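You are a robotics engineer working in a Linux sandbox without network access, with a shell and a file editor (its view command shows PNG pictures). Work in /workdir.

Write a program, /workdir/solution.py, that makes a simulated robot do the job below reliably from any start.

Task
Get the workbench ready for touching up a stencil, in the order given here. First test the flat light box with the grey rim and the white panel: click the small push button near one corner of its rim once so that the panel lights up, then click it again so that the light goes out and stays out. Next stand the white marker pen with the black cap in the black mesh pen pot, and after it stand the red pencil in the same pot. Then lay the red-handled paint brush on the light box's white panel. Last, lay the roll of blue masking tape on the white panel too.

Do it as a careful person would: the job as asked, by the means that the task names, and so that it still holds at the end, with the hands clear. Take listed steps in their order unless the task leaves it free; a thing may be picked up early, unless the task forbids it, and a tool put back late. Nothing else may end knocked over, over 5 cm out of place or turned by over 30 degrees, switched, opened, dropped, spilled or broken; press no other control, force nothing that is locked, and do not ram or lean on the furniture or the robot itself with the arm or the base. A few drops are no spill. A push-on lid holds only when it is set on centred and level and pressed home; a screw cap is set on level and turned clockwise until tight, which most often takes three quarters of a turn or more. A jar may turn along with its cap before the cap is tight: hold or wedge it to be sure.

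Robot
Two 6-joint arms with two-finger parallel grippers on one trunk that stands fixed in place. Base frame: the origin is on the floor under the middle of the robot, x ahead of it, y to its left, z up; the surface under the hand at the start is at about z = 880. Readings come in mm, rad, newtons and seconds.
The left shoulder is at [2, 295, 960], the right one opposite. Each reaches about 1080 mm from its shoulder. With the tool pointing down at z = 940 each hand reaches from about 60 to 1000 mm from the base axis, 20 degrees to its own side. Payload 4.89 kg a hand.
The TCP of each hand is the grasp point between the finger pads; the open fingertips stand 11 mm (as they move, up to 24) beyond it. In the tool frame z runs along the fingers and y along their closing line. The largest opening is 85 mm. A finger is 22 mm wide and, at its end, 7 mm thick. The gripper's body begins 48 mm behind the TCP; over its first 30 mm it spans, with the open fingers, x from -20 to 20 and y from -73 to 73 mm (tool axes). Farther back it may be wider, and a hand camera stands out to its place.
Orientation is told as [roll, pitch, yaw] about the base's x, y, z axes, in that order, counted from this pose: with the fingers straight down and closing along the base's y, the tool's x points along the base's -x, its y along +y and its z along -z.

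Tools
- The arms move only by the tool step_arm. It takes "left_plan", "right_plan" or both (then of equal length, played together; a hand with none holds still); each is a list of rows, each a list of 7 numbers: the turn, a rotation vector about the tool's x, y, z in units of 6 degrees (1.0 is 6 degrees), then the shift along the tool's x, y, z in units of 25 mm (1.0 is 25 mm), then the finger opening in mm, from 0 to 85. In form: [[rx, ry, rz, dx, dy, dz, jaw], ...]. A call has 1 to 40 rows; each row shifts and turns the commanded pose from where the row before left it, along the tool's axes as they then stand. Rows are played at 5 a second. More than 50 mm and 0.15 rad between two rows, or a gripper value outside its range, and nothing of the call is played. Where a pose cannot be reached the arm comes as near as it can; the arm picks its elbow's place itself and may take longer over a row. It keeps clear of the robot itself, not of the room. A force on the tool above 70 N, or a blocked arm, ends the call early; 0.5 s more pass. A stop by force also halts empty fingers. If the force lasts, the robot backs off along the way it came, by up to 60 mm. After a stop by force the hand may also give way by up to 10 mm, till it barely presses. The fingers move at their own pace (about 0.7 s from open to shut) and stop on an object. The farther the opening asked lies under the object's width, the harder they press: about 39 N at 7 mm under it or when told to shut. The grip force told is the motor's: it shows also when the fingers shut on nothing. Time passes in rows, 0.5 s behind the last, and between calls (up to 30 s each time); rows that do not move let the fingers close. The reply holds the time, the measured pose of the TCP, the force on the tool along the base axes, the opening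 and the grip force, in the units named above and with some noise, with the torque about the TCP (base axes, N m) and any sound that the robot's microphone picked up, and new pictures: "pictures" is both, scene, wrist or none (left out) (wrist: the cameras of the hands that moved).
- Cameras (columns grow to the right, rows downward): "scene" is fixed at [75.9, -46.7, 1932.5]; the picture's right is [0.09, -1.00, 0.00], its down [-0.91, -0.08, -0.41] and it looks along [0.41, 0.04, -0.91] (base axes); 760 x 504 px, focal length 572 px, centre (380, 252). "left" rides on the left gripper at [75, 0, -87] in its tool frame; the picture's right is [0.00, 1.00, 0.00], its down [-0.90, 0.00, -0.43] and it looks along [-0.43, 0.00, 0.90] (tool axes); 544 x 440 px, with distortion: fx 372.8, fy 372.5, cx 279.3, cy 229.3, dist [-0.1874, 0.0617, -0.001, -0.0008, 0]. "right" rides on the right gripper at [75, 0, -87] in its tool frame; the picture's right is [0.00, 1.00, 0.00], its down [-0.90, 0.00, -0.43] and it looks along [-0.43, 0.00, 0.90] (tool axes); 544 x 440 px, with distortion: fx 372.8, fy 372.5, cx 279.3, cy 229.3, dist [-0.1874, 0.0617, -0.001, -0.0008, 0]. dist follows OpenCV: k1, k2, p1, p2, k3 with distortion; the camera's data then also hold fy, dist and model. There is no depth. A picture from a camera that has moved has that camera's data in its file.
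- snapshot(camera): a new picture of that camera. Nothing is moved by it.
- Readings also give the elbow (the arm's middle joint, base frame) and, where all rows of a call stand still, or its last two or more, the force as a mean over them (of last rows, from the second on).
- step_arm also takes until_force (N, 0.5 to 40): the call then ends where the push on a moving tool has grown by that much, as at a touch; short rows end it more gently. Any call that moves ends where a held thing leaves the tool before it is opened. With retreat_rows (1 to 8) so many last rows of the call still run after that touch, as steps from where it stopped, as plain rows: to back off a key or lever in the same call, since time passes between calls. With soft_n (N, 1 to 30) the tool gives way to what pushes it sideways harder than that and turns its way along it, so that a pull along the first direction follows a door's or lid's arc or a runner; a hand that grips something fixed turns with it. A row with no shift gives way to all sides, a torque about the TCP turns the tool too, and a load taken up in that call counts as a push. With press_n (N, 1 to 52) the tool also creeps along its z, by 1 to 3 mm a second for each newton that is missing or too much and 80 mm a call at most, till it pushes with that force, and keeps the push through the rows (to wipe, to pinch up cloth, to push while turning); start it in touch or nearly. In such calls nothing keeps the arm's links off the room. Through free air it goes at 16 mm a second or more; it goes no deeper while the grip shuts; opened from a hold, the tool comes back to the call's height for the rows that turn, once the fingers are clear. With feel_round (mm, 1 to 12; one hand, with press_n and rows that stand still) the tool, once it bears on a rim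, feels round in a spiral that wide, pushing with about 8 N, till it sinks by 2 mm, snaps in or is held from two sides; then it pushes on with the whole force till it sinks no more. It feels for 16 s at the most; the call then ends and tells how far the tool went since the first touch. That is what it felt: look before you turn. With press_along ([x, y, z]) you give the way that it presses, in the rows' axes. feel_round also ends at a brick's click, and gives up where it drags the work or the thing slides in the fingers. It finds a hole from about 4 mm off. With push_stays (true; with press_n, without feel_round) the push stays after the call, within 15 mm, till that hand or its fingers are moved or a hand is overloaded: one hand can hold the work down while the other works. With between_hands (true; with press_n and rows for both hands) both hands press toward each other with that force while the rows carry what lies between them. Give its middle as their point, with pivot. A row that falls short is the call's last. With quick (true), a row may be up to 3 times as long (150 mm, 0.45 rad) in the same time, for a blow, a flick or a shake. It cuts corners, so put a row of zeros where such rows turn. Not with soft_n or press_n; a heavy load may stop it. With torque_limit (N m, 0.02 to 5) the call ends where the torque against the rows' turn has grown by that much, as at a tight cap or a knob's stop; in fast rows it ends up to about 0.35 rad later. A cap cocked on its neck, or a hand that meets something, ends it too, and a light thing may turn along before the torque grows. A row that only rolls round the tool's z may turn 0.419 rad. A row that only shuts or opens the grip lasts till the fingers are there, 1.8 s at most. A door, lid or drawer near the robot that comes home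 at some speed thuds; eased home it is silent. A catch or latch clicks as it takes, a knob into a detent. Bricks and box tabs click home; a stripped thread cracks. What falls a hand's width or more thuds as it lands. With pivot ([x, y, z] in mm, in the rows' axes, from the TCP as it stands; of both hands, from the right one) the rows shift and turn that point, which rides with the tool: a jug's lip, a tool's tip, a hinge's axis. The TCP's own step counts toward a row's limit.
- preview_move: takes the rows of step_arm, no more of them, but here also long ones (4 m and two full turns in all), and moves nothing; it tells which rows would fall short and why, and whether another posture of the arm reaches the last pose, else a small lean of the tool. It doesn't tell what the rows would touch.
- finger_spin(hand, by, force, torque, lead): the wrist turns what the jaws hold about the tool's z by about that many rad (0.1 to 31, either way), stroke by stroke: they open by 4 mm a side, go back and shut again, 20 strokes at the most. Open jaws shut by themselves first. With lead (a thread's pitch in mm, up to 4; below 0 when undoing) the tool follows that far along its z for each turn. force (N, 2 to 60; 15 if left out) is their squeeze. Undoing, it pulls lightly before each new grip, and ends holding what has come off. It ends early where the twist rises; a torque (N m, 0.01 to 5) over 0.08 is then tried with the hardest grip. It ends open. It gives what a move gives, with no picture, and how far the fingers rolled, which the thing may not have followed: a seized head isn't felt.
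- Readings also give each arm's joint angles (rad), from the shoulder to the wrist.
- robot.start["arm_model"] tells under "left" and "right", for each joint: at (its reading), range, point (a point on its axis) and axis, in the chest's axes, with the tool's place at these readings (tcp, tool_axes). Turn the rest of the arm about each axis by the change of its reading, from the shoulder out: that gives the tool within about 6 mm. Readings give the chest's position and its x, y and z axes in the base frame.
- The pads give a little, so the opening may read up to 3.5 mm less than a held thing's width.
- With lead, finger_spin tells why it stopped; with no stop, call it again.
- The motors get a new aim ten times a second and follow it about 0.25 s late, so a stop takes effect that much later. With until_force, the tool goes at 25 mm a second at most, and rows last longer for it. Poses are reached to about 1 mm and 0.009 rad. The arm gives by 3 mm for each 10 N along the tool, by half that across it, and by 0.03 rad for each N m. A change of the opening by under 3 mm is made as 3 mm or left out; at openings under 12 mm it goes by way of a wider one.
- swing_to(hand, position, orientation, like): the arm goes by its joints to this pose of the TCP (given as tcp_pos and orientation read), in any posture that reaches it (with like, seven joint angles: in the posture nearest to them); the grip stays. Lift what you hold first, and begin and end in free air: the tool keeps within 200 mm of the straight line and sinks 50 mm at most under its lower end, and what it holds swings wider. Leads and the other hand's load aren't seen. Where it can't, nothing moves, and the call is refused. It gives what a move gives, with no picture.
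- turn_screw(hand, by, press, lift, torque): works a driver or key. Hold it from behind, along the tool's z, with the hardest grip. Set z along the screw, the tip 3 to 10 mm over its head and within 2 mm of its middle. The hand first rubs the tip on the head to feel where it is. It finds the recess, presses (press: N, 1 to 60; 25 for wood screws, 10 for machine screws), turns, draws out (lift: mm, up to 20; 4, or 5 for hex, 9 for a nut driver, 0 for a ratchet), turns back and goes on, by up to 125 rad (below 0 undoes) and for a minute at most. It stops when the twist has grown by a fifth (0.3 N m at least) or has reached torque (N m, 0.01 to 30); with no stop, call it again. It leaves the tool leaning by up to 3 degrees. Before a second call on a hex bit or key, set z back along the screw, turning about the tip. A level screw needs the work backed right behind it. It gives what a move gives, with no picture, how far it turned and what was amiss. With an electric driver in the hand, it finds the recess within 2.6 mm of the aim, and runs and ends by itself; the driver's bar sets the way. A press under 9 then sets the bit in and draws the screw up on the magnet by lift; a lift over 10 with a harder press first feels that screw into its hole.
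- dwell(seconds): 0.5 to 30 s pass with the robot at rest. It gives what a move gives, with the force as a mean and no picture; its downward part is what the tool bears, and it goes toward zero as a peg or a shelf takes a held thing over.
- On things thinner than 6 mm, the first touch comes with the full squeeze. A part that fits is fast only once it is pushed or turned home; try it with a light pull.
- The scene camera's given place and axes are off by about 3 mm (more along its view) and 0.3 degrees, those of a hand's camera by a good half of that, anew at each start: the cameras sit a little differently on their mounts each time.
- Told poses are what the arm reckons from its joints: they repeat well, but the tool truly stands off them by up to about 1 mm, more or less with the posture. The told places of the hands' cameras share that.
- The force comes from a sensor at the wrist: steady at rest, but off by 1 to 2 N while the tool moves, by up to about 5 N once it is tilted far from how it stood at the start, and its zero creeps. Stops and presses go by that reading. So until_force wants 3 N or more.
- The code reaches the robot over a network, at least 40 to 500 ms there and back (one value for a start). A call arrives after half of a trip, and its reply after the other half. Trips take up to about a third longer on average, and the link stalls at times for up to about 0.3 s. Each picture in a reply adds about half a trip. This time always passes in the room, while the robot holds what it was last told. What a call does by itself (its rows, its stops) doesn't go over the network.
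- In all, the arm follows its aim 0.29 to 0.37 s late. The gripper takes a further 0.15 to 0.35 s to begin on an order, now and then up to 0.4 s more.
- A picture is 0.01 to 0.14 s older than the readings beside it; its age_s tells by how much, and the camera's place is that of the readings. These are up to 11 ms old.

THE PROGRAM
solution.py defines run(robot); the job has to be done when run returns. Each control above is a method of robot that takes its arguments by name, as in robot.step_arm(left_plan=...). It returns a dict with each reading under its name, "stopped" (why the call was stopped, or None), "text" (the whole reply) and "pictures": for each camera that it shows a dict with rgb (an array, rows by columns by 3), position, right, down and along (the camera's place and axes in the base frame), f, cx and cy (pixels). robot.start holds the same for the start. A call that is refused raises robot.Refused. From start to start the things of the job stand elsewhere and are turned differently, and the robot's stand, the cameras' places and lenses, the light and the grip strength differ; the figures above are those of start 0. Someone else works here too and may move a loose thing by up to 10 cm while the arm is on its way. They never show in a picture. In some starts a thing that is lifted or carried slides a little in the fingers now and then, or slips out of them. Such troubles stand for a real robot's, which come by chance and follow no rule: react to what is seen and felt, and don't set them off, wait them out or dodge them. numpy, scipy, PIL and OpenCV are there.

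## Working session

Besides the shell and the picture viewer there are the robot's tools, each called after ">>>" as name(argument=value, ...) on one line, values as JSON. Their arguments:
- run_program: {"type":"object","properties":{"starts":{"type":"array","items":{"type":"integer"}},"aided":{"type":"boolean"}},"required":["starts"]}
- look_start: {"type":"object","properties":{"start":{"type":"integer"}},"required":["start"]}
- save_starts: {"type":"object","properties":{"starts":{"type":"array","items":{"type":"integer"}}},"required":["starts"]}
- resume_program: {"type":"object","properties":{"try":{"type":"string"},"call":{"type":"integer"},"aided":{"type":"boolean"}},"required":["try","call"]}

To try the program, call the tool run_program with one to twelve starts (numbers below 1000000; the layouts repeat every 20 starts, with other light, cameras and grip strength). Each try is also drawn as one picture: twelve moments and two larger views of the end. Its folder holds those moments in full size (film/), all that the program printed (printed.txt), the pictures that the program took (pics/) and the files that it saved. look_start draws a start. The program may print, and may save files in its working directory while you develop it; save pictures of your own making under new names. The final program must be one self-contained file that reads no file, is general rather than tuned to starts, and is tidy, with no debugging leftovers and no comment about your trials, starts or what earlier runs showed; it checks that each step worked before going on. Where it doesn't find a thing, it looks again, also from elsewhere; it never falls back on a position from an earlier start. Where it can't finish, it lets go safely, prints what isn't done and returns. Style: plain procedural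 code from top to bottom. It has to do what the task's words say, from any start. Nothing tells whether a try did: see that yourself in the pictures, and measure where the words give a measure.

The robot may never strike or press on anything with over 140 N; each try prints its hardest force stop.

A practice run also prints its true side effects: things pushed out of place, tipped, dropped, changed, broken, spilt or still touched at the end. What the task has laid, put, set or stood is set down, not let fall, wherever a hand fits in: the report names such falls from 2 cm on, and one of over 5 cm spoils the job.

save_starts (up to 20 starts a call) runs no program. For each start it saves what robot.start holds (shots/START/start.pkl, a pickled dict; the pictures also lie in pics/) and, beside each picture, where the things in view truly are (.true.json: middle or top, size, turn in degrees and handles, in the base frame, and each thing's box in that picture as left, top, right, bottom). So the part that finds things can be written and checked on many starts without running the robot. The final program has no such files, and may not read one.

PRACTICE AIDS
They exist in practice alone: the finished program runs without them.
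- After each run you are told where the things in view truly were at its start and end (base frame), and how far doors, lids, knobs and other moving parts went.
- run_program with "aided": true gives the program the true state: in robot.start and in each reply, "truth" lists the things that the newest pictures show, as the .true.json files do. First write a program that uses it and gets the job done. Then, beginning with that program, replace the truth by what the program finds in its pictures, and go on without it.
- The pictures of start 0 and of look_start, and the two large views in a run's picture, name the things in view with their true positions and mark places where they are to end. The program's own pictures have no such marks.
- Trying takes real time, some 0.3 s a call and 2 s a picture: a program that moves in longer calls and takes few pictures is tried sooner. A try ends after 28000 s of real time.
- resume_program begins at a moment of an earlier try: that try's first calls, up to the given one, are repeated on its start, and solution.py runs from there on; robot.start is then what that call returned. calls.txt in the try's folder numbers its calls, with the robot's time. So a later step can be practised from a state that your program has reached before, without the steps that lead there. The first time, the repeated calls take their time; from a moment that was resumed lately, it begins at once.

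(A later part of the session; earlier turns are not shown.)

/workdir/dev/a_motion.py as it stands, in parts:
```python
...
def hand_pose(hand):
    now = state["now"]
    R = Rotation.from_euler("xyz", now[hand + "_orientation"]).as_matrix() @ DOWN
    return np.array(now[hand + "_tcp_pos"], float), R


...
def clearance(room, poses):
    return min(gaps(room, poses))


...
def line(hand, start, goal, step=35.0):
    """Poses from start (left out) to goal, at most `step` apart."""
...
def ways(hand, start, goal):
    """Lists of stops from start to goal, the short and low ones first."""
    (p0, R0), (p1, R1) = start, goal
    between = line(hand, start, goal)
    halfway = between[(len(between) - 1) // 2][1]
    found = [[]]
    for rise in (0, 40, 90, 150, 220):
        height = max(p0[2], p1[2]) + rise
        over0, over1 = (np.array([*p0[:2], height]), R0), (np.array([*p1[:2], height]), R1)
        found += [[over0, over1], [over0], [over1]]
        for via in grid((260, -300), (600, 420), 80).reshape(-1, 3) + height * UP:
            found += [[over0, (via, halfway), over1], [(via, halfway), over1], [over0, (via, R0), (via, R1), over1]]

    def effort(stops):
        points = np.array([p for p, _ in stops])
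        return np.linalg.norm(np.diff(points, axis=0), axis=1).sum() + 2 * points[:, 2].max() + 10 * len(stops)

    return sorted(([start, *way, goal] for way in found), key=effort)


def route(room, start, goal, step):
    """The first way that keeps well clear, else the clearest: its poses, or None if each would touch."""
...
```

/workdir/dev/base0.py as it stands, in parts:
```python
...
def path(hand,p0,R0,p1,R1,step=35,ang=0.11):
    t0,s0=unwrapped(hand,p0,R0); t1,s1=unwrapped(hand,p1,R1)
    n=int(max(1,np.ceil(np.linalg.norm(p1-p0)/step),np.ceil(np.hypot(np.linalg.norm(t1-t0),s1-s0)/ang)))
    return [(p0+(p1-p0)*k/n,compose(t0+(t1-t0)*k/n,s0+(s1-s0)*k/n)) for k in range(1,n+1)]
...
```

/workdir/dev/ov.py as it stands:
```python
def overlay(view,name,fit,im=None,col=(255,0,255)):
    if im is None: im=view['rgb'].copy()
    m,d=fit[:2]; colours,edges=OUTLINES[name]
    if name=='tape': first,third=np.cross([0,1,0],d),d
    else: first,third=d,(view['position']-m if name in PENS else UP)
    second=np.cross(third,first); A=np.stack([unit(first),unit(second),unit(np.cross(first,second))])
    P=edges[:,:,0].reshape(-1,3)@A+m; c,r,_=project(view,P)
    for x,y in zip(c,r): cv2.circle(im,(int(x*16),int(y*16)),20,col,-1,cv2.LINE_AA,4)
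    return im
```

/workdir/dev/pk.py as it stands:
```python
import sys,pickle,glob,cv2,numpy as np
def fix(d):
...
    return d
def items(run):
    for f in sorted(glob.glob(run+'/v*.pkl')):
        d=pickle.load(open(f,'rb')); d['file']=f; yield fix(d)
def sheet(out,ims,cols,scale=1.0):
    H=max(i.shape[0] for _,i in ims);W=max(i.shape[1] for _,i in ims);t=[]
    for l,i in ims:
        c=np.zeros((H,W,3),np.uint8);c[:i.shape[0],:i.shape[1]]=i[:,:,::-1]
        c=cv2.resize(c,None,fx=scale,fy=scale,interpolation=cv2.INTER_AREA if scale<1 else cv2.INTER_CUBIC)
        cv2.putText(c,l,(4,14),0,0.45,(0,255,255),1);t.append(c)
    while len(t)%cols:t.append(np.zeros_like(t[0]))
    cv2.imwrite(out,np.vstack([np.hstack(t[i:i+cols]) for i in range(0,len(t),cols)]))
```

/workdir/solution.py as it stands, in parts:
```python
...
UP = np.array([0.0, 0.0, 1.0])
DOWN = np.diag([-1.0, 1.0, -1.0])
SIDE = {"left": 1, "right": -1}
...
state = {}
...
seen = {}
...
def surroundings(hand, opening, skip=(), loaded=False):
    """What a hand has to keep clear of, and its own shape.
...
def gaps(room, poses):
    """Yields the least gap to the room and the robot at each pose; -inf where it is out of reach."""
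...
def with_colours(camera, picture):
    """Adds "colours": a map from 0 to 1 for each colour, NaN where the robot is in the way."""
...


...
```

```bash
        rows = [edge(PALE, (s * BOX_HALF[0], t * BOX_HALF[1], 0), (s, 0, 0)) for s in (-1, 1) for t in steps]
        rows += [edge(PALE, (t * BOX_HALF[0], s * BOX_HALF[1], 0), (0, s, 0)) for s in (-1, 1) for t in steps]
''','''        (a, b), steps = BOX[0], np.linspace(-0.9, 0.9, 10)
        rows = [edge(PALE, (s * a, t * b, 0), (s, 0, 0)) for s in (-1, 1) for t in steps]
        rows += [edge(PALE, (t * a, s * b, 0), (0, s, 0)) for s in (-1, 1) for t in steps]
''')
s=s.replace("across(DARK, np.linspace(31, 60, 6), 8.5)","across(BLACK, np.linspace(31, 60, 6), 8.5)").replace("lengthwise(DARK, 26, 66, 6)","lengthwise(BLACK, 26, 66, 6)")
s=s.replace("tries = np.vstack([mean, random.multivariate_normal(mean, spread, 300)])","tries = np.clip(random.multivariate_normal(mean, spread, 300), -4, 4)")
old=s[s.index('def best_fit'):s.index('def find_standing')]
new='''def best_fit(view, name, middles, directions, margin, freedom):
    """Refines the likeliest of these poses: (middle, direction, contrast) of the best."""
    merit = scores(view, name, middles, directions, margin)
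    fits = []
    for _ in range(4):
        k = merit.argmax()
        fits.append(refine(view, name, middles[k], directions[k], *freedom(middles[k], directions[k])))
        merit[(np.linalg.norm(middles - middles[k], axis=1) < 25) & (directions @ directions[k] > 0.9)] = -1
    state["fits"] = fits  # DEV
    middle, direction, contrast, share = max(fits, key=lambda fit: (fit[2] - 0.15) * fit[3])
    state["fit"] = (round(float(contrast), 2), round(float(share), 2))  # DEV
    return middle, direction, contrast if share > 0.4 else 0.0


def find(view, name, near=None, reach=0.0):
    """Searches a view for a resting thing, on all the bench or near a point: (middle, direction) or None."""
    colour, height, cell, angles, least = SEARCH[name]
    places = grid(*(WORK_AREA if near is None else (near[:2] - reach, near[:2] + reach)), cell)
    places[..., 2] = height + (BENCH if name in ("box", "button") else ground(places))
    if colour is None:
        places = places.reshape(-1, 3)
    else:
        shade = np.nan_to_num(colour_at(view, colour, places))
        places = places[shade - cv2.blur(shade, (15, 15)) > 0.2]
    state["fit"] = None  # DEV
    if not len(places):
        return None
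    middles = np.repeat(places, len(angles), axis=0)
    directions = np.tile([UP] if name == "tape" else [heading(a) for a in np.radians(angles)], (len(places), 1))

    def freedom(middle, direction):
        ray = middle - view["position"]
        if name == "tape" and np.linalg.norm(ray) < 500:
            return [*cell * np.eye(3)[:2], 6 * unit(ray)], 0.12 * np.eye(3)[:2]
        along, across, _ = flat_axes(direction).T
        return [cell * along * (2 if name in PENS else 1), cell * across], [0.04 * across] if len(angles) > 1 else []

    middle, direction, contrast = best_fit(view, name, middles, directions, cell, freedom)
    unmoved = name in seen and np.linalg.norm((middle - seen[name][0])[:2]) < 15
    return (middle, direction) if contrast > least * (0.7 if unmoved else 1) else None


'''
s=s.replace(old,new)
old=s[s.index('    return best_fit(view, name, np.vstack([middles'):s.index('OUTLINES = {')]
new='''    middle, direction, contrast = best_fit(view, name, np.vstack([middles, middles]), np.vstack([rising, -rising]), 3.0,
                                           lambda *_: ([*2 * np.eye(3)[:2], UP], 0.03 * np.eye(3)[:2]))
    return (middle, direction) if contrast > 0.3 else None


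def find_held(view, hand):
    """Fits a held pen, which may have slid or swung between the pads: (middle, direction) or None."""
    p, R = hand_pose(hand)
    held = state["held"][hand]
    x, y, z = R.T
    pads = np.array([0.0, 0.0, 12.0])
    swings = [R @ turn([0, angle, 0]) for angle in np.radians(np.arange(-66, 67, 3))]
    slides = [a * x + b * z for a in range(-28, 29, 4) for b in range(-28, 29, 4)]
    middles = np.array([p + R @ pads + swing @ (held["middle"] - pads) + slide for swing in swings for slide in slides])
    directions = np.repeat([swing @ held["direction"] for swing in swings], len(slides), axis=0)
    middle, direction, contrast = best_fit(view, held["name"], middles, directions, 3.0,
                                           lambda _, direction: ([3 * x, 0.5 * y, 3 * z], [0.04 * np.cross(y, direction)]))
    return (middle, direction) if contrast > 0.4 else None


'''
s=s.replace(old,new)
open('dev/b_vision.py','w').write(s)
E
cat > dev/c_job.py <<'E'


# ---------------------------------------------------------------- looking

def snapshot(camera):
    reply = state["robot"].snapshot(camera=camera)
    keep(camera, reply)  # DEV
    return with_colours(camera, reply["pictures"][camera])


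def note(name, fit, rough=False):
    """Keeps a thing's pose; a rough one only if the thing has moved. Pens in the pot go with the pot."""
    if name in seen:
        moved = (fit[0] - seen[name][0]) * [1, 1, 0]
        if rough and np.linalg.norm(moved) < 16 and (name == "tape" or abs(fit[1] @ seen[name][1]) > 0.995):
            return
        for pen in state["standing"] if name == "pot" else ():
            seen[pen] = (seen[pen][0] + moved, seen[pen][1])
    seen[name] = fit


def lying():
    """The things that are neither in the pot nor in a hand."""
    busy = state["standing"] + [held["name"] for held in state["held"].values() if held]
    return [name for name in THINGS if name not in busy]


def survey(view):
    """Notes what a picture of the scene camera shows; gives the names of those things."""
    found = []
    for name in lying():
        fit = find(view, name)
        report("scene", name, fit)  # DEV
        if fit:
            note(name, fit, rough=True)
            found.append(name)
    return found


def look(hand, name, near, reach):
    """Looks for a thing with a hand's camera, and places its neighbours better; tells whether it shows."""
    view = snapshot(hand)
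    fit = find(view, name, near, reach)
    report(hand, name, fit)  # DEV
    if fit:
        note(name, fit, rough=name in ("box", "iron"))
        for neighbour in lying():
            if neighbour in seen and neighbour not in (name, "box", "iron"):
                closer = find(view, neighbour, seen[neighbour][0], 20)
                if closer and np.linalg.norm((closer[0] - seen[neighbour][0])[:2]) < 15:
                    report(hand, neighbour, closer)  # DEV
                    note(neighbour, closer)
    return fit is not None


def aim_camera(hand, target, distance, tilts, tried=(), across=None):
    """Takes an empty hand to where its camera sees `target`, from another side than the rays in `tried`.

    With `across`, it looks partly along that direction. Gives the ray, or None.
    """
    state["jaw"][hand] = 85
    room, options = surroundings(hand, 85), []
    for rank, tilt in enumerate(np.radians(tilts)):
        for azimuth in np.radians(np.arange(0, 360, 15)):
            R = leaning(azimuth, tilt)
            ray = R @ CAMERA_RAY
            p = target - R @ CAMERA - distance * ray
            side_on = 0.55 if across is None else abs(ray @ across)
            if side_on > 0.3 and all(ray @ old < 0.97 for old in tried) and (gap := clearance(room, [(p, R)])) > 15:
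                merit = min(gap, 50) + 60 * min(side_on, 0.55) - 8 * rank - 5 * spin_needed(hand, p, R)
                options.append((merit, p, R, ray))
    for _, p, R, ray in sorted(options, key=lambda option: -option[0])[:3]:
        if travel(hand, p, R):
            return ray
    return None


def look_from_above(name, spot):
    """Brings the nearer hand, or else the other, over a spot and looks there for a thing."""
    for hand in sorted(SIDE, key=lambda hand: -SIDE[hand] * (spot[1] - 60)):
        if park(other(hand)) and aim_camera(hand, spot, 480 if name == "box" else 330, (0, -15, 20, 35)) is not None:
            return look(hand, name, spot, 260)
    return False


def clear_view():
    for hand in SIDE:
        park(hand)
    return snapshot("scene")


def locate(name):
    """Finds a thing with the scene camera, or else by going over the bench with the hands' cameras."""
    if name in survey(clear_view()):
        return True
    spots = [seen.pop(name)[0]] if name in seen else []
    spots += [np.array([x, y, BENCH]) for x in (330.0, 600.0) for y in (-60.0, -330.0, 220.0)]
    return any(look_from_above(name, spot) for spot in spots) or name in survey(clear_view())


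def stands_in_pot(name, hand, tried=()):
    """Looks into the pot with a hand's camera, from up to three sides, for a pen that stands there."""
    tried = list(tried)
    for attempt in range(3):
        if attempt or not tried:
            park(other(hand))
            ray = aim_camera(hand, np.array([*seen["pot"][0][:2], POT_RIM - 20]), 300, (10, 25, 0), tried)
            if ray is None:
                break
            tried.append(ray)
        view = snapshot(hand)
        pot = find(view, "pot", seen["pot"][0], 120)
        report(hand, "pot", pot)  # DEV
        if pot:
            note("pot", pot)
            fit = find_standing(view, name)
            report(hand, name, fit, "standing")  # DEV
            if fit:
                seen[name] = fit
                state["standing"] = [pen for pen in PENS if pen == name or pen in state["standing"]]
                return True
    return False


# ---------------------------------------------------------------- the light

def button_place():
    return seen["box"][0] + flat_axes(seen["box"][1]) @ BUTTON


def choose_press():
    """A hand, tool axes and the fingertip's point in the tool frame for pressing the button, or None."""
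    button, options = button_place(), []
    for hand in SIDE:
        room = surroundings(hand, 0, ["box"])
        for tilt in np.radians([0, 12, 24]):
            for azimuth in np.radians([0, 30, 60]):
                R, tip = leaning(azimuth, tilt), np.array([9.0 * np.sign(tilt), 0, fingertip(0)])
                poses = [(button - R @ tip + np.array(offset), R) for offset in ((15, 15, 80), (15, -15, 80), (0, 0, 0))]
                options.append((min(clearance(room, poses), 20) - 20 * tilt - 3 * azimuth, hand, R, tip))
    merit, *plan = max(options, key=lambda option: option[0])
    return plan if merit > -5 else None


def sight_button(hand, R, tip):
    """Goes over the button and places the box by it: the view from there, or None."""
    state["jaw"][hand] = 0
    for _ in range(3):
        expected = button_place()
        if not travel(hand, expected - R @ tip + 70 * UP, R):
            return None
        view = snapshot(hand)
        fit = find(view, "button", expected, 45)
        report(hand, "button", fit)  # DEV
        if not fit:
            return None
        seen["box"] = (seen["box"][0] + (fit[0] - expected) * [1, 1, 0], seen["box"][1])
        if np.linalg.norm((fit[0] - expected)[:2]) < 12:
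            return view
    return None


def glow(view):
    """How much brighter the panel is than what lies round it; the camera's exposure cancels out."""
    points = grid(button_place()[:2] - 140, button_place()[:2] + 50, 4.0).reshape(-1, 3) + BOX_TOP * UP
    levels = colour_at(view, BRIGHT, points)
    panel, around = levels[within(points, PANEL, -8)], levels[within(points, PANEL, 60) & ~within(points, PANEL, 8)]
    return np.nanmedian(panel) / np.nanmedian(around)


def click(hand, R, tip, force):
    """Presses the button with up to this force and lets it go; tells whether a click was heard."""
    touch = button_place() - R @ tip
    if move(hand, touch + 8 * UP, R, step=5, until_force=6):
        heard = False
    else:
        move(hand, touch - (4 + 0.35 * force) * UP, R, step=1 + force / 40, until_force=force)
        heard = "click" in state["now"]["text"]
    move(hand, touch + 70 * UP, R, step=12)
    return heard


def test_light():
    """Clicks the light on and off again, judging each click by the panel's glow."""
    force, unlit = 6.0, None
    for _ in range(4):
        plan = locate("box") and choose_press()
        view = plan and sight_button(*plan)
        for _ in range(8):
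            if not view:
                break
            unlit = unlit or glow(view)
            lit = glow(view) > 1.22 * unlit
            log("glow", round(float(glow(view)), 2), lit)  # DEV
            state["was lit"] |= lit
            if state["was lit"] and not lit:
                return True
            heard = click(*plan, force)
            view = sight_button(*plan)
            if view and not heard and lit == (glow(view) > 1.22 * unlit):
                force = min(2 * force, 40.0)
    return False


# ---------------------------------------------------------------- picking up

def grasps(name):
    """Yields ways to take a thing: (cost, TCP, tool axes, width at the grip)."""
    middle, direction = seen[name]
    if name == "tape":
        for angle in np.radians(np.arange(0, 360, 15)):
            along = unit(np.cross(direction, heading(angle)))
            out = np.cross(along, direction)
            p = middle + out * (TAPE_OUTER + TAPE_INNER) / 2 + direction * (TAPE_WIDTH / 2 - 20 + fingertip(20))
            # Whatever props up the roll's high side must not get between the fingers.
            for camera_side in (along, -along):
                yield 70 * out[2], p, tool_axes(camera_side, -direction), TAPE_OUTER - TAPE_INNER
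    elif name == "brush":
        for cost, place, width in ((0, 32, 51), (8, -70, 29)):
            for flip, camera_side in ((0, direction), (2, -direction)):
                p = middle + place * direction
                p[2] = ground(p) + 1.5 + fingertip(width)
                yield cost + flip, p, tool_axes(camera_side, -UP), width
    else:
        # A pen is taken near its top end, with the fingers leaning toward the end that will be its foot.
        length, width, _ = SIZE[name]
        for flip, foot in zip((5, 0) if name == "marker" else (0, 2), (direction, -direction)):
            for tilt in (10, 20, 25, 30, 35, 40):
                for deeper in (0, 6):
                    R = leaning(np.arctan2(-foot[1], -foot[0]), -np.radians(tilt))
                    corner = middle - foot * (length / 2 - deeper - (22 if name == "marker" else 30))
                    corner[2] = ground(corner) + 1
                    yield flip + abs(tilt - 30) / 5 + deeper / 3, corner - R @ [-11, 0, fingertip(width)], R, width


def choose_grasp(name):
    """The best way to take a thing: (hand, TCP, tool axes, width, opening), or None."""
    options = []
    for hand in SIDE:
        here, axes = hand_pose(hand)
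        for extra, tight in ((20, 0), (12, 7)):
            for cost, p, R, width in grasps(name):
                room = surroundings(hand, width + extra, [name] + ["box"] * int(ground(p) > BENCH))
                gap = clearance(room, [(p - back * R[:, 2], R) for back in (0, 20, 50, 100)])
                cost += tight + 3 * (hand == ("right" if name == "tape" else "left")) + 2 * angle_between(axes, R)
                cost += 3 * (np.linalg.norm(here - p) > 160)
                cost += 10 * sum(np.linalg.norm(p - old) < 25 and old_hand == hand for old_hand, old in state["missed"])
                if gap > 1:
                    options.append((min(gap, 14) - cost, hand, p, R, width, width + extra))
            if options and max(option[0] for option in options) > 0:
                break
    return max(options, key=lambda option: option[0])[1:] if options else None


def hold(hand, name, middle, direction):
    """Keeps how a thing sits in a hand, in the tool frame."""
    p, R = hand_pose(hand)
    state["held"][hand] = {**(state["held"][hand] or {"from": (p, R), "width": state["now"][hand + "_opening"]}),
                           "name": name, "middle": R.T @ (middle - p), "direction": R.T @ direction,
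                           "shape": placed(body(name, middle, direction), -R.T @ p, R.T)}


def holding(hand):
    """Tells whether the hand still has its thing, and forgets one that it has lost."""
    if state["held"][hand] and state["now"]["stopped"]:
        play(hand, [hand_pose(hand)] * 4)
    if state["held"][hand] and state["now"][hand + "_opening"] < 0.3 * state["held"][hand]["width"]:
        log("LOST", state["held"][hand]["name"])  # DEV
        state["held"][hand] = None
    return state["held"][hand] is not None


def let_go(hand, back=70.0):
    """Opens the fingers and draws the hand back along them."""
    set_jaw(hand, min(85.0, state["now"][hand + "_opening"] + 22))
    state["held"][hand] = None
    shift(hand, -back * hand_pose(hand)[1][:, 2], step=15)


def put_back(hand):
    """Sets a held thing down where it was taken, or else right where the hand is."""
    p, R = state["held"][hand]["from"]
    travel(hand, p + 35 * UP, R)
    if holding(hand):
        shift(hand, (BENCH + 5 - hand_pose(hand)[0][2]) * UP, step=3, until_force=6)
        let_go(hand)


def close_in(hand, name, p, R, width):
    """Goes from above a thing down to it and lifts it a little, unless it has moved meanwhile."""
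    middle, direction = seen[name]
    if move(hand, p - 8 * R[:, 2], R, step=5, until_force=6):
        return False
    fit = find(snapshot(hand), name, middle, 30)
    report(hand, name, fit, "low")  # DEV
    if not fit or (np.abs(R.T @ (fit[0] - middle)) > [10, 6, 10]).any() or abs(fit[1] @ direction) < 0.99:
        return False
    move(hand, p, R, step=2, until_force=4)
    if name == "pencil":
        shift(hand, -5 * UP, step=0.8, until_force=3)
        shift(hand, 0.6 * UP)
    order = state["jaw"][hand]
    set_jaw(hand, 0)
    if not 0.6 * width < state["now"][hand + "_opening"] < width + 5:
        set_jaw(hand, order)
        return False
    if name in SIZE:
        # The closing fingers have lined the thing up with themselves.
        side = R[:, 1]
        middle, direction = middle - side * (side @ (middle - p)), unit(direction - side * (side @ direction))
    hold(hand, name, middle, direction)
    at = hand_pose(hand)[0]
    snagged = shift(hand, 30 * UP, step=5, until_force=8)
    if holding(hand) and snagged:
        move(hand, at, R, step=3, until_force=6)
        set_jaw(hand, order)
        state["held"][hand] = None
    return holding(hand)


def pick(name):
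    """Takes up a thing that has been located: the hand that holds it, or None."""
    sighted = None
    for _ in range(7):
        plan = choose_grasp(name)
        if not plan:
            if sighted or not look_from_above(name, seen[name][0]):
                return None
            sighted = "from above"
            continue
        hand, p, R, width, opening = plan
        log("grasp", name, hand, p.round(1), R[:, 2].round(2), R[:, 0].round(2), opening)  # DEV
        above = p - 100 * R[:, 2]
        state["jaw"][hand] = opening
        if sighted == hand and is_at(hand, above, R, 15, 0.15):
            if not move(hand, above, R, step=8) and close_in(hand, name, p, R, width):
                del seen[name]
                spy(hand, "lifted")  # DEV
                return hand
            state["missed"].append((hand, p))
            move(hand, above, R, step=15)
        elif not (park(other(hand)) and travel(hand, above, R)):
            state["missed"].append((hand, p))
            return None
        if not look(hand, name, seen[name][0], 130):
            return None
        sighted = hand
    return None


# ---------------------------------------------------------------- standing a pen in the pot

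def hover_height():
    """How far above its place in the pot a pen has to be to pass over all that is there."""
    return 150.0 if state["standing"] else 125.0


def choose_release(hand, blocked):
    """The pose in which the held pen stands in the pot, leaning a little away from the hand, or None."""
    held = state["held"][hand]
    length, width, _ = SIZE[held["name"]]
    down = held["direction"] * np.sign(held["direction"] @ held["middle"])
    foot = held["middle"] + down * length / 2
    floor = np.array([*seen["pot"][0][:2], POT_FLOOR])
    full, empty = surroundings(hand, width, ["pot"], loaded=True), surroundings(hand, width + 22, ["pot"])
    offsets = [np.zeros(3)] + [radius * heading(angle) for radius in ((9, 17) if state["standing"] else (6,))
                               for angle in np.radians(np.arange(0, 360, 45))]
    options = []
    for azimuth in np.radians(np.arange(0, 360, 15)):
        R = leaning(azimuth, np.arctan2(down[0], down[2]) - np.radians(12))
        if clearance(empty, [(floor - R @ foot + hover_height() * UP, R)]) < 5:
            continue
        for offset in offsets:
            p = floor + offset - R @ foot
            gap = min(clearance(full, [(p + rise * UP, R) for rise in (14, 45, 75, 95, hover_height())]),
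                      clearance(empty, [(p - back * R[:, 2], R) for back in (0, 35, 70)]) + 4)
            cost = 3 * spin_needed(hand, p, R) + 0.1 * np.linalg.norm(offset) + 0.01 * np.linalg.norm(p - hand_pose(hand)[0])
            cost += 8 * sum(np.linalg.norm(p - old) < 10 for old in blocked)
            if gap > 0:
                options.append((min(gap, 16) - cost, p, R, gap))
    log("release", max(options, key=lambda option: option[0])[1::2] if options else None)  # DEV
    return max(options, key=lambda option: option[0])[1:3] if options else None


def check_from_side(hand, tried):
    """Has the free hand's camera place the pot, what stands in it, and the pen that hangs over it."""
    watcher, name = other(hand), state["held"][hand]["name"]
    for attempt in range(3):
        if attempt or not tried:
            target = np.array([*seen["pot"][0][:2], POT_RIM + 25])
            ray = aim_camera(watcher, target, 390, (25, 10, 38), tried, across=hand_pose(hand)[1][:, 1])
            if ray is None:
                break
            tried.append(ray)
        view = snapshot(watcher)
        if not holding(hand):
            break
        pot, pen = find(view, "pot", seen["pot"][0], 130), None
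        report(watcher, "pot", pot)  # DEV
        if pot:
            note("pot", pot)
            for standing in state["standing"]:
                seen[standing] = find_standing(view, standing) or seen[standing]
                report(watcher, standing, seen[standing], "standing")  # DEV
            pen = find_held(view, hand)
            report(watcher, name, pen, "held")  # DEV
        if pen:
            hold(hand, name, *pen)
            return True
    return False


def stand(name, hand):
    """Lowers the held pen into the pot till it touches the floor, and lets it go there."""
    tried, blocked, checked = [], [], False
    for _ in range(8):
        plan = holding(hand) and choose_release(hand, blocked)
        if not plan:
            break
        p, R = plan
        over = p + hover_height() * UP
        if checked and is_at(hand, over, R, 30, 0.3):
            if not move(hand, over, R, step=8) and not move(hand, p + 30 * UP, R, step=5, until_force=4):
                move(hand, p - 12 * UP, R, step=1.5, until_force=3)
            if not holding(hand):
                break
            pot = find(snapshot(other(hand)), "pot", seen["pot"][0], 20)
            report(other(hand), "pot", pot, "in %.1f" % (hand_pose(hand)[0][2] - p[2]))  # DEV
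            if hand_pose(hand)[0][2] < p[2] + 35 and pot and np.linalg.norm((pot[0] - seen["pot"][0])[:2]) < 12:
                let_go(hand)
                return stands_in_pot(name, other(hand), tried)
            blocked.append(p)
            move(hand, over, R, step=8)
        elif not travel(hand, over, R):
            blocked.append(p)
            if not (holding(hand) and park(other(hand))):
                break
            tried, checked = [], False
            continue
        checked = holding(hand) and check_from_side(hand, tried)
        if not checked:
            break
    return False


# ---------------------------------------------------------------- laying a thing on the panel

def on_panel(name):
    middle, direction = seen[name]
    return bool(within(body(name, middle, direction)[:, :3], PANEL, -5).all()) and middle[2] < BOX_TOP + 25


def choose_spot(hand, blocked):
    """The pose in which the held thing lies flat on a free part of the panel, or None."""
    held = state["held"][hand]
    centre, axes = seen["box"][0], flat_axes(seen["box"][1])
    # The brush goes to the right front, which leaves the left for the tape.
    liked = np.array([20.0, 95.0, 0.0] if held["name"] == "tape" else [-55.0, -45.0, 0.0])
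    room, options = surroundings(hand, state["now"][hand + "_opening"] + 22, ["box"], loaded=True), []
    for azimuth in np.radians(np.arange(0, 360, 30)):
        R = axes @ leaning(azimuth, 0.0)
        for place in [liked, *grid((-60, -100), (60, 101), 50).reshape(-1, 3)]:
            p = centre + axes @ place - R @ held["middle"]
            shape = placed(held["shape"], p, R)
            p[2] += BOX_TOP - (shape[:, 2] - shape[:, 3]).min()
            if within(shape[:, :3], PANEL, -24).all() and (gap := clearance(room, [(p + k * UP, R) for k in (0, 100)])) > 5:
                cost = 4 * spin_needed(hand, p, R) + 0.1 * np.linalg.norm(place - liked)
                cost += 20 * sum(np.linalg.norm(p - old) < 40 for old in blocked)
                options.append((min(gap, 20) - cost, p, R))
    return max(options, key=lambda option: option[0])[1:] if options else None


def lay(name, hand):
    """Lowers the held thing till the panel bears it, lets it go and sees that it lies there."""
    blocked = []
    for _ in range(4):
        plan = holding(hand) and choose_spot(hand, blocked)
        if not plan:
            break
        p, R = plan
        blocked.append(p)
        if not travel(hand, p + 35 * UP, R):
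            continue
        spy(hand, "over box")  # DEV
        touched = move(hand, p - 10 * UP, R, step=2, until_force=4)
        if holding(hand) and hand_pose(hand)[0][2] > p[2] + 5:
            # A thing that has swung in the fingers touches early, and is pressed level.
            touched = move(hand, p - 10 * UP, R, step=2, until_force=9)
        if not holding(hand):
            break
        log("laid at", round(hand_pose(hand)[0][2] - p[2], 1))  # DEV
        if touched and hand_pose(hand)[0][2] < p[2] + 22:
            expected = p + R @ state["held"][hand]["middle"]
            let_go(hand, back=100.0)
            return look(hand, name, expected, 60) and on_panel(name)
        move(hand, p + 35 * UP, R, step=8)
        survey(snapshot("scene"))
    return False


# ---------------------------------------------------------------- the job

def bring(name):
    """Gets one thing to where it belongs, beginning anew if it is missed, moved or lost."""
    state["missed"] = []
    for attempt in range(6):
        found = name in survey(clear_view())
        if name in PENS and "pot" not in seen and not locate("pot"):
            return False
        if name in PENS and attempt and not found and any(stands_in_pot(name, hand) for hand in SIDE):
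            return True
        if not found and not locate(name):
            return False
        hand = pick(name)
        if hand and (stand if name in PENS else lay)(name, hand):
            return True
        if hand and holding(hand):
            park(other(hand))
            put_back(hand)
    return False


def still_in_place(name, shown):
    if name in PENS:
        return any(stands_in_pot(name, hand) for hand in SIDE)
    return (name in shown or locate(name)) and on_panel(name)


def run(robot):
    seen.clear()
    state.update({"robot": robot, "now": robot.start, "jaw": dict.fromkeys(SIDE, 85.0), "held": dict.fromkeys(SIDE),
                  "tint": dict.fromkeys(["scene", *SIDE], np.ones(3)), "standing": [], "missed": [], "was lit": False})
    todo = {"light": "test the light box", "marker": "stand the marker in the pot", "pencil": "stand the pencil in the pot",
            "brush": "lay the brush on the panel", "tape": "lay the tape on the panel"}
    steps = dict(todo)
    try:
        box = find(with_colours("scene", robot.start["pictures"]["scene"]), "box")
        if box:
            note("box", box)
        for name in steps:
            log("STEP", name)  # DEV
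            if not (test_light() if name == "light" else bring(name)):
                break
            del todo[name]
        if not todo:
            log("STEP final")  # DEV
            shown = survey(clear_view())
            for name in ("marker", "pencil", "brush", "tape"):
                if not still_in_place(name, shown):
                    state["standing"] = [pen for pen in state["standing"] if pen != name]
                    if not bring(name):
                        todo[name] = steps[name]
    except robot.Refused as refusal:
        print("The robot refused a call:", refusal)
    for hand in SIDE:
        if holding(hand):
            put_back(hand)
        park(hand)
    print("Not done: " + "; ".join(todo.values()) + "." if todo else "All steps are done.")
E
cat > dev/z_dev.py <<'E'


TRUE = {"marker": "black marker", "pencil": "pencil", "brush": "paint brush", "tape": "masking tape", "pot": "pen pot", "box": "light box top", "iron": "iron", "button": "light box power button"}  # DEV


def trace(hand, goal):  # DEV
    now = state["now"]  # DEV
    p, R = hand_pose(hand)  # DEV
    heard = [l for l in now["text"].split("\n") if l.startswith("heard")]  # DEV
    log("  t%.0f" % now["time"], hand[0], p.round(1), "err", (p - goal[0]).round(1), "F", now[hand + "_wrist_force"], "jaw", now[hand + "_opening"], now[hand + "_grasp_force"], *heard, (now["stopped"] or "")[:110])  # DEV


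def log(*a):  # DEV
    with open("log.txt", "a") as f:  # DEV
        print(*a, file=f)  # DEV


def keep(camera, reply):  # DEV
    import pickle  # DEV
    state["n"] = state.get("n", 0) + 1  # DEV
    state["T"] = {t["name"]: t for t in reply.get("truth") or []}  # DEV
    picture = dict(reply["pictures"][camera])  # DEV
    picture["png"] = cv2.imencode(".png", picture.pop("rgb"))[1]  # DEV
    pickle.dump(dict(camera=camera, picture=picture, truth=state["T"], now={k: v for k, v in state["now"].items() if k not in ("pictures", "truth")}, seen=dict(seen), state={k: state[k] for k in ("held", "tint", "standing", "jaw")}), open("v%03d.pkl" % state["n"], "wb"))  # DEV
    log("PIC", state["n"], camera)  # DEV


def report(camera, name, fit, tag=""):  # DEV
    t, error = state.get("T", {}).get(TRUE[name]), ""  # DEV
    if t and fit:  # DEV
        c = np.array(t["top"]) + [9, 0, 0] if name == "box" else np.array(t["centre"], float)  # DEV
        error = "ERR %s tilt %s/%.0f" % ((fit[0] - c - (4 * fit[1] if name == "marker" else 0)).round(0)[:2 if name in ("pot", "iron") else 3], t.get("tilt"), np.degrees(np.arccos(abs(fit[1][2]))))  # DEV
    log("    see", camera, name, tag, state.get("fit"), fit and (fit[0].round(0).tolist(), fit[1].round(2).tolist()), error)  # DEV


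def spy(hand, tag):  # DEV
    if "truth" not in state["robot"].start or not state["held"][hand]:  # DEV
        return  # DEV
    snapshot(hand)  # DEV
    held, (p, R) = state["held"][hand], hand_pose(hand)  # DEV
    t = state["T"].get(TRUE[held["name"]])  # DEV
    log("SPY", tag, held["name"], t and ((R.T @ (np.array(t["centre"]) - p) - held["middle"]).round(1), t.get("tilt")))  # DEV
E
cat > dev/build.sh <<'E'
#!/bin/bash
cd /workdir
if [ "$1" = final ]; then cat dev/a_motion.py dev/b_vision.py dev/c_job.py | grep -v '# DEV$' > solution.py
else cat dev/a_motion.py dev/b_vision.py dev/c_job.py dev/z_dev.py > solution.py; fi
python3 -c "import ast;ast.parse(open('solution.py').read())" && wc -l solution.py
E
chmod +x dev/build.sh; dev/build.sh
python3 - <<'E'
s=open('/workdir/dev/pk.py').read()
s=s.replace("d['file']=f; yield d","d['file']=f; yield fix(d)").replace("def items","def fix(d):\n    if 'png' in d['picture']: d['picture']['rgb']=cv2.imdecode(d['picture']['png'],1)\n    return d\ndef items")
open('/workdir/dev/pk.py','w').write(s)
E
python3 dev/t_vis.py wrist marker,brush,tape;  python3 dev/t_vis.py start marker,brush,tape
```

```text
/dev/vda        252G  1.9G   80G   3% /
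478M	runs
1256 solution.py
== marker
N 6 time 0.13 err [2.1 3.4] ang [0.2 0.4] contrast [0.84 0.84 0.89 0.92] share 1.0
  false [(0.43, 0.61, '18:007', [-140.0, 129.0])]
== brush
N 7 time 0.07 err [2.5 4.9] ang [0.3 0.6] contrast [0.68 0.69 0.7  0.7 ] share 1.0
  false [(0.22, 0.78, '13:029', [-260.0, 164.0]), (0.14, 0.83, '3:029', [-240.0, -82.0])]
== tape
N 6 time 0.09 err [2.  3.5] ang [0.7 1.1] contrast [0.95 0.95 1.   1.  ] share 0.9
  false [(0.22, 0.45, '8:039', [-420.0, 245.0])]
== marker
N 20 time 0.57 err [ 4.2 12.9] ang [0.2 0.5] contrast [0.87 0.91 0.92 0.96] share 1.0
  false [(0.59, 1.0, 'shot9s', [-415.0, 231.0]), (0.51, 1.0, 'shot5s', [-414.0, -37.0]), (0.51, 0.5, 'shot13s', [-118.0, 596.0]), (0.39, 1.0, 'shot7s', [-54.0, 633.0]), (0.32, 1.0, 'shot8s', [58.0, 347.0])]
== brush
N 20 time 0.07 err [ 3.8 11.1] ang [0.2 0.6] contrast [0.63 0.68 0.71 0.83] share 0.78
  false [(0.32, 0.89, 'shot19s', [-260.0, 36.0]), (0.3, 1.0, 'shot9s', [-261.0, -66.0]), (0.29, 1.0, 'shot4s', [-272.0, 142.0]), (0.25, 1.0, 'shot17s', [-244.0, 156.0]), (0.25, 1.0, 'shot16s', [-212.0, 20.0])]
== tape
shot19s -- e[ 4.8 -4.1 -8. ] a14.0 c0.95 s0.40 |x0.00 0.00
N 20 time 0.19 err [ 4.1 14.1] ang [14. 14.] contrast [0.52 0.7  0.78 0.91] share 0.4
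  false []
```

```bash
cd /workdir && wc -l dev/a_motion.py dev/b_vision.py dev/c_job.py dev/z_dev.py && grep '^def ' solution.py | cut -d'(' -f1 | sort | uniq -d; grep -n '^def \|^# ---' dev/a_motion.py dev/b_vision.py | cut -d'(' -f1 | cut -d: -f2,3 | tr '\n' ' '
```

```text
  405 dev/a_motion.py
  250 dev/b_vision.py
  559 dev/c_job.py
   42 dev/z_dev.py
 1256 total
56:# ---------------------------------------------------------------- geometry 58:def unit 62:def heading 66:def turn 70:def flat_axes 76:def tool_axes 83:def leaning 88:def angle_between 92:def within 98:def ground 102:def grid 108:def fingertip 113:def chain 118:def placed 122:# ---------------------------------------------------------------- the arm's shape 124:def solve_arm 161:def gripper_shape 177:def hand_pose 183:def other 187:def whole_arm 195:# ---------------------------------------------------------------- clearance 197:def ring 204:def body 216:def surroundings 241:def gap_to 251:def gap_between 255:def gaps 273:def clearance 277:# ---------------------------------------------------------------- moving 279:def lean_and_spin 291:def line 301:def play 317:def move 321:def shift 326:def set_jaw 331:def is_at 336:def spin_needed 340:def ways 360:def route 386:def travel 399:def park 3:# ---------------------------------------------------------------- pictures 5:def ramp 9:def project 24:def balance 43:def with_colours 66:def colour_at 76:# ---------------------------------------------------------------- outlines 78:def outline 127:def contrasts 154:def scores 160:def refine 178:def best_fit 192:def find 220:def find_standing 235:def find_held 
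```

>>> run_program(starts=[1,18], aided=true)

```text
start 1: the program ran to its end; ended at 17 s after 6 calls; force stops 0; side effects: none; picture: runs/006_start1/film.png
truly, at the start (base frame, mm): light box power button middle [820.0, -45.0, 902.0], slid to -0.0 (shut 0.0, open 2.0); black marker middle [448.0, -95.0, 888.0], turned 90.0 degrees; pen pot middle [430.0, 10.0, 929.0], turned 90.0 degrees; pencil middle [461.0, -283.0, 884.0], turned 111.0 degrees; paint brush middle [340.0, -150.0, 888.0], turned 90.0 degrees; light box top top [671.0, -210.0, 902.0], turned 90.0 degrees; masking tape middle [324.0, 108.0, 906.0], turned 73.0 degrees; iron heat dial middle [590.0, 135.0, 967.0], turned to 0.0 degrees (shut 0.0, open 270.0); marker cap middle [498.0, -95.0, 888.0], turned 90.0 degrees; light box middle [680.0, -210.0, 891.0], turned 90.0 degrees; iron middle [605.0, 135.0, 964.0], turned 180.0 degrees; ceramic iron rest middle [605.0, 135.0, 884.0], turned 90.0 degrees; mixing cup middle [395.0, 350.0, 928.0], turned 90.0 degrees; iron cord middle [620.0, 195.0, 901.0]
truly, at the end (base frame, mm): light box power button middle [820.0, -45.0, 902.0], slid to -0.0 (shut 0.0, open 2.0); black marker middle [448.0, -95.0, 888.0], turned 90.0 degrees; pen pot middle [430.0, 10.0, 929.0], turned 90.0 degrees; pencil middle [461.0, -283.0, 884.0], turned 111.0 degrees; paint brush middle [340.0, -150.0, 888.0], turned 90.0 degrees; light box top top [671.0, -210.0, 902.0], turned 90.0 degrees; masking tape middle [324.0, 108.0, 906.0], turned 73.0 degrees; mixing cup middle [395.0, 350.0, 928.0], turned 90.0 degrees; stirring stick middle [320.0, 350.0, 882.0], turned 90.0 degrees; kitchen scale tare button middle [339.0, 475.0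, 899.0], slid to -0.0 (shut 0.0, open 2.0); heat gun middle [656.0, 406.0, 911.0], turned 90.0 degrees; kitchen scale middle [425.0, 530.0, 889.0], turned -90.0 degrees; heat gun switch middle [659.0, 344.0, 932.0], slid to -0.0 (shut 0.0, open 12.0); iron heat dial middle [590.0, 135.0, 967.0], turned to 0.0 degrees (shut 0.0, open 270.0); iron cord middle [620.0, 195.0, 901.0]; iron middle [605.0, 135.0, 964.0], turned 180.0 degrees
truly, parts that move: light box power button slides from 0 (shut) to 2 (open) mm: -0 at the start, -0 to -0 on the way, -0 at the end; iron heat dial turns from 0 (shut) to 270 (open) degrees: 0 at the start, 0 to 0 on the way, 0 at the end; heat gun switch slides from 0 (shut) to 12 (open) mm: -0 at the start, -0 to -0 on the way, -0 at the end; kitchen scale tare button slides from 0 (shut) to 2 (open) mm: -0 at the start, -0 to -0 on the way, -0 at the end
Not done: test the light box; stand the marker in the pot; stand the pencil in the pot; lay the brush on the panel; lay the tape on the panel.

start 18: the program ran to its end; ended at 15 s after 6 calls; force stops 0; side effects: none; picture: runs/006_start18/film.png
truly, at the start (base frame, mm): light box power button middle [720.0, 55.0, 902.0], slid to -0.0 (shut 0.0, open 2.0); black marker middle [348.0, 5.0, 888.0], turned 90.0 degrees; pen pot middle [291.0, 72.0, 929.0], turned -87.0 degrees; pencil middle [358.0, -144.0, 884.0], turned 89.0 degrees; paint brush middle [233.0, -220.0, 888.0], turned -89.0 degrees; light box top top [571.0, -110.0, 902.0], turned 90.0 degrees; masking tape middle [224.0, 208.0, 906.0], turned 73.0 degrees; iron heat dial middle [490.0, 235.0, 967.0], turned to 0.0 degrees (shut 0.0, open 270.0); iron middle [505.0, 235.0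, 964.0], turned 180.0 degrees; ceramic iron rest middle [505.0, 235.0, 884.0], turned 90.0 degrees; iron cord middle [520.0, 295.0, 901.0]; marker cap middle [398.0, 5.0, 888.0], turned 90.0 degrees; funnel middle [675.0, 210.0, 1492.0], turned -90.0 degrees; iron plug middle [788.0, 210.0, 1060.0], turned -90.0 degrees; light box middle [580.0, -110.0, 891.0], turned 90.0 degrees; heat gun switch middle [559.0, 444.0, 932.0], slid to -0.0 (shut 0.0, open 12.0)
truly, at the end (base frame, mm): light box power button middle [720.0, 55.0, 902.0], slid to -0.0 (shut 0.0, open 2.0); black marker middle [348.0, 5.0, 888.0], turned 90.0 degrees; pen pot middle [291.0, 72.0, 929.0], turned -87.0 degrees; pencil middle [358.0, -144.0, 884.0], turned 89.0 degrees; paint brush middle [233.0, -220.0, 888.0], turned -89.0 degrees; light box top top [571.0, -110.0, 902.0], turned 90.0 degrees; masking tape middle [224.0, 208.0, 906.0], turned 73.0 degrees; iron heat dial middle [490.0, 235.0, 967.0], turned to 0.0 degrees (shut 0.0, open 270.0); iron middle [505.0, 235.0, 964.0], turned 180.0 degrees; iron cord middle [520.0, 295.0, 901.0]; heat gun switch middle [559.0, 444.0, 932.0], slid to -0.0 (shut 0.0, open 12.0); mixing cup middle [295.0, 450.0, 928.0], turned 90.0 degrees; heat gun middle [556.0, 506.0, 911.0], turned 90.0 degrees; ceramic iron rest middle [505.0, 235.0, 884.0], turned 90.0 degrees; spare black shirt panel middle [479.0, -535.0, 880.0], its own corners [[743.0, -736.0, 880.0], [748.0, -338.0, 880.0], [214.0, -363.0, 880.0], [214.0, -700.0, 880.0]], 100% lying open; steel plate for the heat gun middle [552.0, 520.0, 881.0], turned 90.0 degrees
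truly, parts that move: light box power button slides from 0 (shut) to 2 (open) mm: -0 at the start, -0 to -0 on the way, -0 at the end; iron heat dial turns from 0 (shut) to 270 (open) degrees: 0 at the start, 0 to 0 on the way, 0 at the end; heat gun switch slides from 0 (shut) to 12 (open) mm: -0 at the start, -0 to -0 on the way, -0 at the end
Not done: test the light box; stand the marker in the pot; stand the pencil in the pot; lay the brush on the panel; lay the tape on the panel.
```

```bash
cd /workdir && head -14 runs/006_start18/log.txt | cut -c1-170; cat > dev/rep.py <<'E'
import sys,time,pickle; sys.path.insert(0,'/workdir/dev')
from pk import fix,sheet,items
import os
exec(open('/workdir/solution.py').read()); exec(open('/workdir/dev/ov.py').read())
def log(*a): print(*a)
def load(f):
    d=fix(pickle.load(open(f,'rb'))); seen.clear(); seen.update(d['seen']); state.update(d['state']); state['now']=d['now']; state['missed']=[]; state['T']=d['truth']
    return with_colours(d['camera'],d['picture'])
E
cat > /tmp/a.py <<'E'
exec(open('dev/rep.py').read())
v=load('runs/006_start18/v002.pkl'); print(seen['box'],button_place())
for hand in SIDE:
    room=surroundings(hand,0,['box']); R=DOWN; p=button_place()+24*UP
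    print(list(gaps(room,[(p,R)])), choose_press())
E
python3 /tmp/a.py
```

```text
STEP light
   route left 6 50.9 [67, 91] 1188
  t3 l [ 419.2  344.9 1129.8] err [-0.8 -0.1 -0.2] F [0.2, -0.6, 0.1] jaw 85.3 0.1 
   route right 4 22.6 [26, 91] 1188
  t4 r [ 420.2 -344.7 1129.9] err [ 0.2  0.3 -0.1] F [-0.2, 0.1, -0.2] jaw 85.3 0.0 
PIC 1 scene
    see scene box  (0.92, 1.0) ([580.0, -109.0, 902.0], [1.0, -0.01, 0.0]) ERR [0. 1. 0.] tilt None/90
    see scene iron  (0.57, 1.0) ([514.0, 246.0, 900.0], [1.0, -0.01, 0.0]) ERR [ 9. 11.] tilt 0/90
    see scene pot  (0.83, 1.0) ([291.0, 73.0, 880.0], [1.0, 0.0, 0.0]) ERR [0. 1.] tilt 0/90
    see scene marker  (0.99, 1.0) ([353.0, 6.0, 888.0], [1.0, 0.0, 0.0]) ERR [1. 1. 0.] tilt 90/90
    see scene pencil  (0.64, 1.0) ([358.0, -144.0, 884.0], [0.02, 1.0, 0.0]) ERR [-0. -0. -0.] tilt 0/90
    see scene brush  (0.86, 1.0) ([232.0, -221.0, 888.0], [0.01, -1.0, 0.0]) ERR [-1. -1.  0.] tilt 0/90
    see scene tape  (1.0, 1.0) ([225.0, 209.0, 898.0], [0.0, 0.0, 1.0]) ERR [ 1.  1. -8.] tilt 14/0
   route left None -inf [45, 43] None
(array([ 580.23992217, -108.59776065,  902.        ]), array([ 0.99998931, -0.00462477,  0.        ])) [721.0015123   55.75300674 904.        ]
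[np.float64(20.238409868379676)] ['left', array([[-0.9781476 ,  0.        ,  0.20791169],
       [ 0.        ,  1.        ,  0.        ],
       [-0.20791169,  0.        , -0.9781476 ]]), array([ 9. ,  0. , 23.9])]
[np.float64(20.238409868379676)] ['left', array([[-0.9781476 ,  0.        ,  0.20791169],
       [ 0.        ,  1.        ,  0.        ],
       [-0.20791169,  0.        , -0.9781476 ]]), array([ 9. ,  0. , 23.9])]
```

```bash
cd /workdir && cat > /tmp/a.py <<'E'
exec(open('dev/rep.py').read())
v=load('runs/006_start18/v002.pkl')
hand,R,tip=choose_press(); p=button_place()-R@tip+70*UP
room=surroundings(hand,85); start=hand_pose(hand)
W=ways(hand,start,(p,R)); print(len(W))
for stops in W[:3]:
    poses=[pose for a,b in zip(stops,stops[1:]) for pose in line(hand,a,b,35)]
    print([s[0].round() for s in stops],np.round(list(gaps(room,poses))))
t=time.time(); r=route(room,start,(p,R),35.); print(time.time()-t)
E
python3 /tmp/a.py; sed -n 15,22p runs/006_start18/log.txt | cut -c1-150; sed -n 14,16p runs/006_start1/log.txt | cut -c1-150
```

```text
691
[array([ 419.,  344., 1130.]), array([725.,  56., 999.])] [ 54.  53.  38.  24.  16.  13.   2.  -8. -14.   6.  15.  42.  43.]
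[array([ 419.,  344., 1130.]), array([ 419.,  344., 1130.]), array([725.,  56., 999.])] [ 45.  54.  53.  38.  24.  16.  13.   2.  -8. -14.   6.  15.  42.  43.]
[array([ 419.,  344., 1130.]), array([ 725.,   56., 1130.]), array([725.,  56., 999.])] [ 54.  54.  34.  15.  -4. -23. -43. -49. -48. -47. -47. -46. -45. -12.
  20.  43.  43.]
   route left None -inf [45, 43] None
0.5525798797607422
PIC 2 scene
    see scene box  (0.92, 1.0) ([580.0, -109.0, 902.0], [1.0, -0.01, 0.0]) ERR [0. 1. 0.] tilt None/90
    see scene iron  (0.56, 1.0) ([515.0, 246.0, 900.0], [1.0, -0.01, 0.0]) ERR [10. 11.] tilt 0/90
    see scene pot  (0.83, 1.0) ([291.0, 73.0, 880.0], [1.0, 0.0, 0.0]) ERR [0. 1.] tilt 0/90
    see scene marker  (0.99, 1.0) ([353.0, 6.0, 888.0], [1.0, 0.0, 0.0]) ERR [1. 1. 0.] tilt 90/90
    see scene pencil  (0.64, 1.0) ([358.0, -144.0, 884.0], [0.02, 1.0, 0.0]) ERR [-0. -0. -0.] tilt 0/90
    see scene brush  (0.86, 1.0) ([232.0, -221.0, 888.0], [0.01, -1.0, 0.0]) ERR [-1. -1.  0.] tilt 0/90
    see scene tape  (1.0, 1.0) ([225.0, 209.0, 898.0], [0.0, 0.0, 1.0]) ERR [ 1.  1. -8.] tilt 14/0
   route left None -inf [104, 42] None
PIC 2 scene
    see scene box  (0.89, 0.97) ([682.0, -208.0, 902.0], [1.0, -0.0, 0.0]) ERR [2. 2. 0.] tilt None/90
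```

```bash
cd /workdir && python3 - <<'E'
s=open('dev/a_motion.py').read()
old=s[s.index("    for rise in (0, 40, 90, 150, 220):"):s.index("        found += [[over0, over1]")]
s=s.replace(old,'''    for height in {max(p0[2], p1[2]), *(min(p0[2], p1[2]) + np.array([0, 45, 90, 140, 200, 280]))}:
        over0, over1 = ((np.array([*p[:2], max(p[2], height)]), R) for p, R in (start, goal))
''')
open('dev/a_motion.py','w').write(s)
s=open('dev/c_job.py').read()
old=s[s.index("                poses = [(button - R @ tip"):s.index("def sight_button")]
s=s.replace(old,'''                p = button - R @ tip
                if clearance(room, [(p + [15, side, 80], R) for side in (-15, 15)]) > -15:
                    options.append((min(clearance(room, [(p, R)]), 10) - 20 * tilt - 3 * azimuth, hand, R, tip))
    return max(options, key=lambda option: option[0])[1:] if options else None


''')
open('dev/c_job.py','w').write(s)
E
dev/build.sh; python3 /tmp/a.py | tail -2; sed -i 's/006_start18/006_start1/' /tmp/a.py; python3 /tmp/a.py | tail -2
```

```text
1255 solution.py
   route left 28 4.5 [45, 20] 1122
1.1707594394683838
   route right 15 3.2 [104, 19] 1121
0.016156435012817383
```

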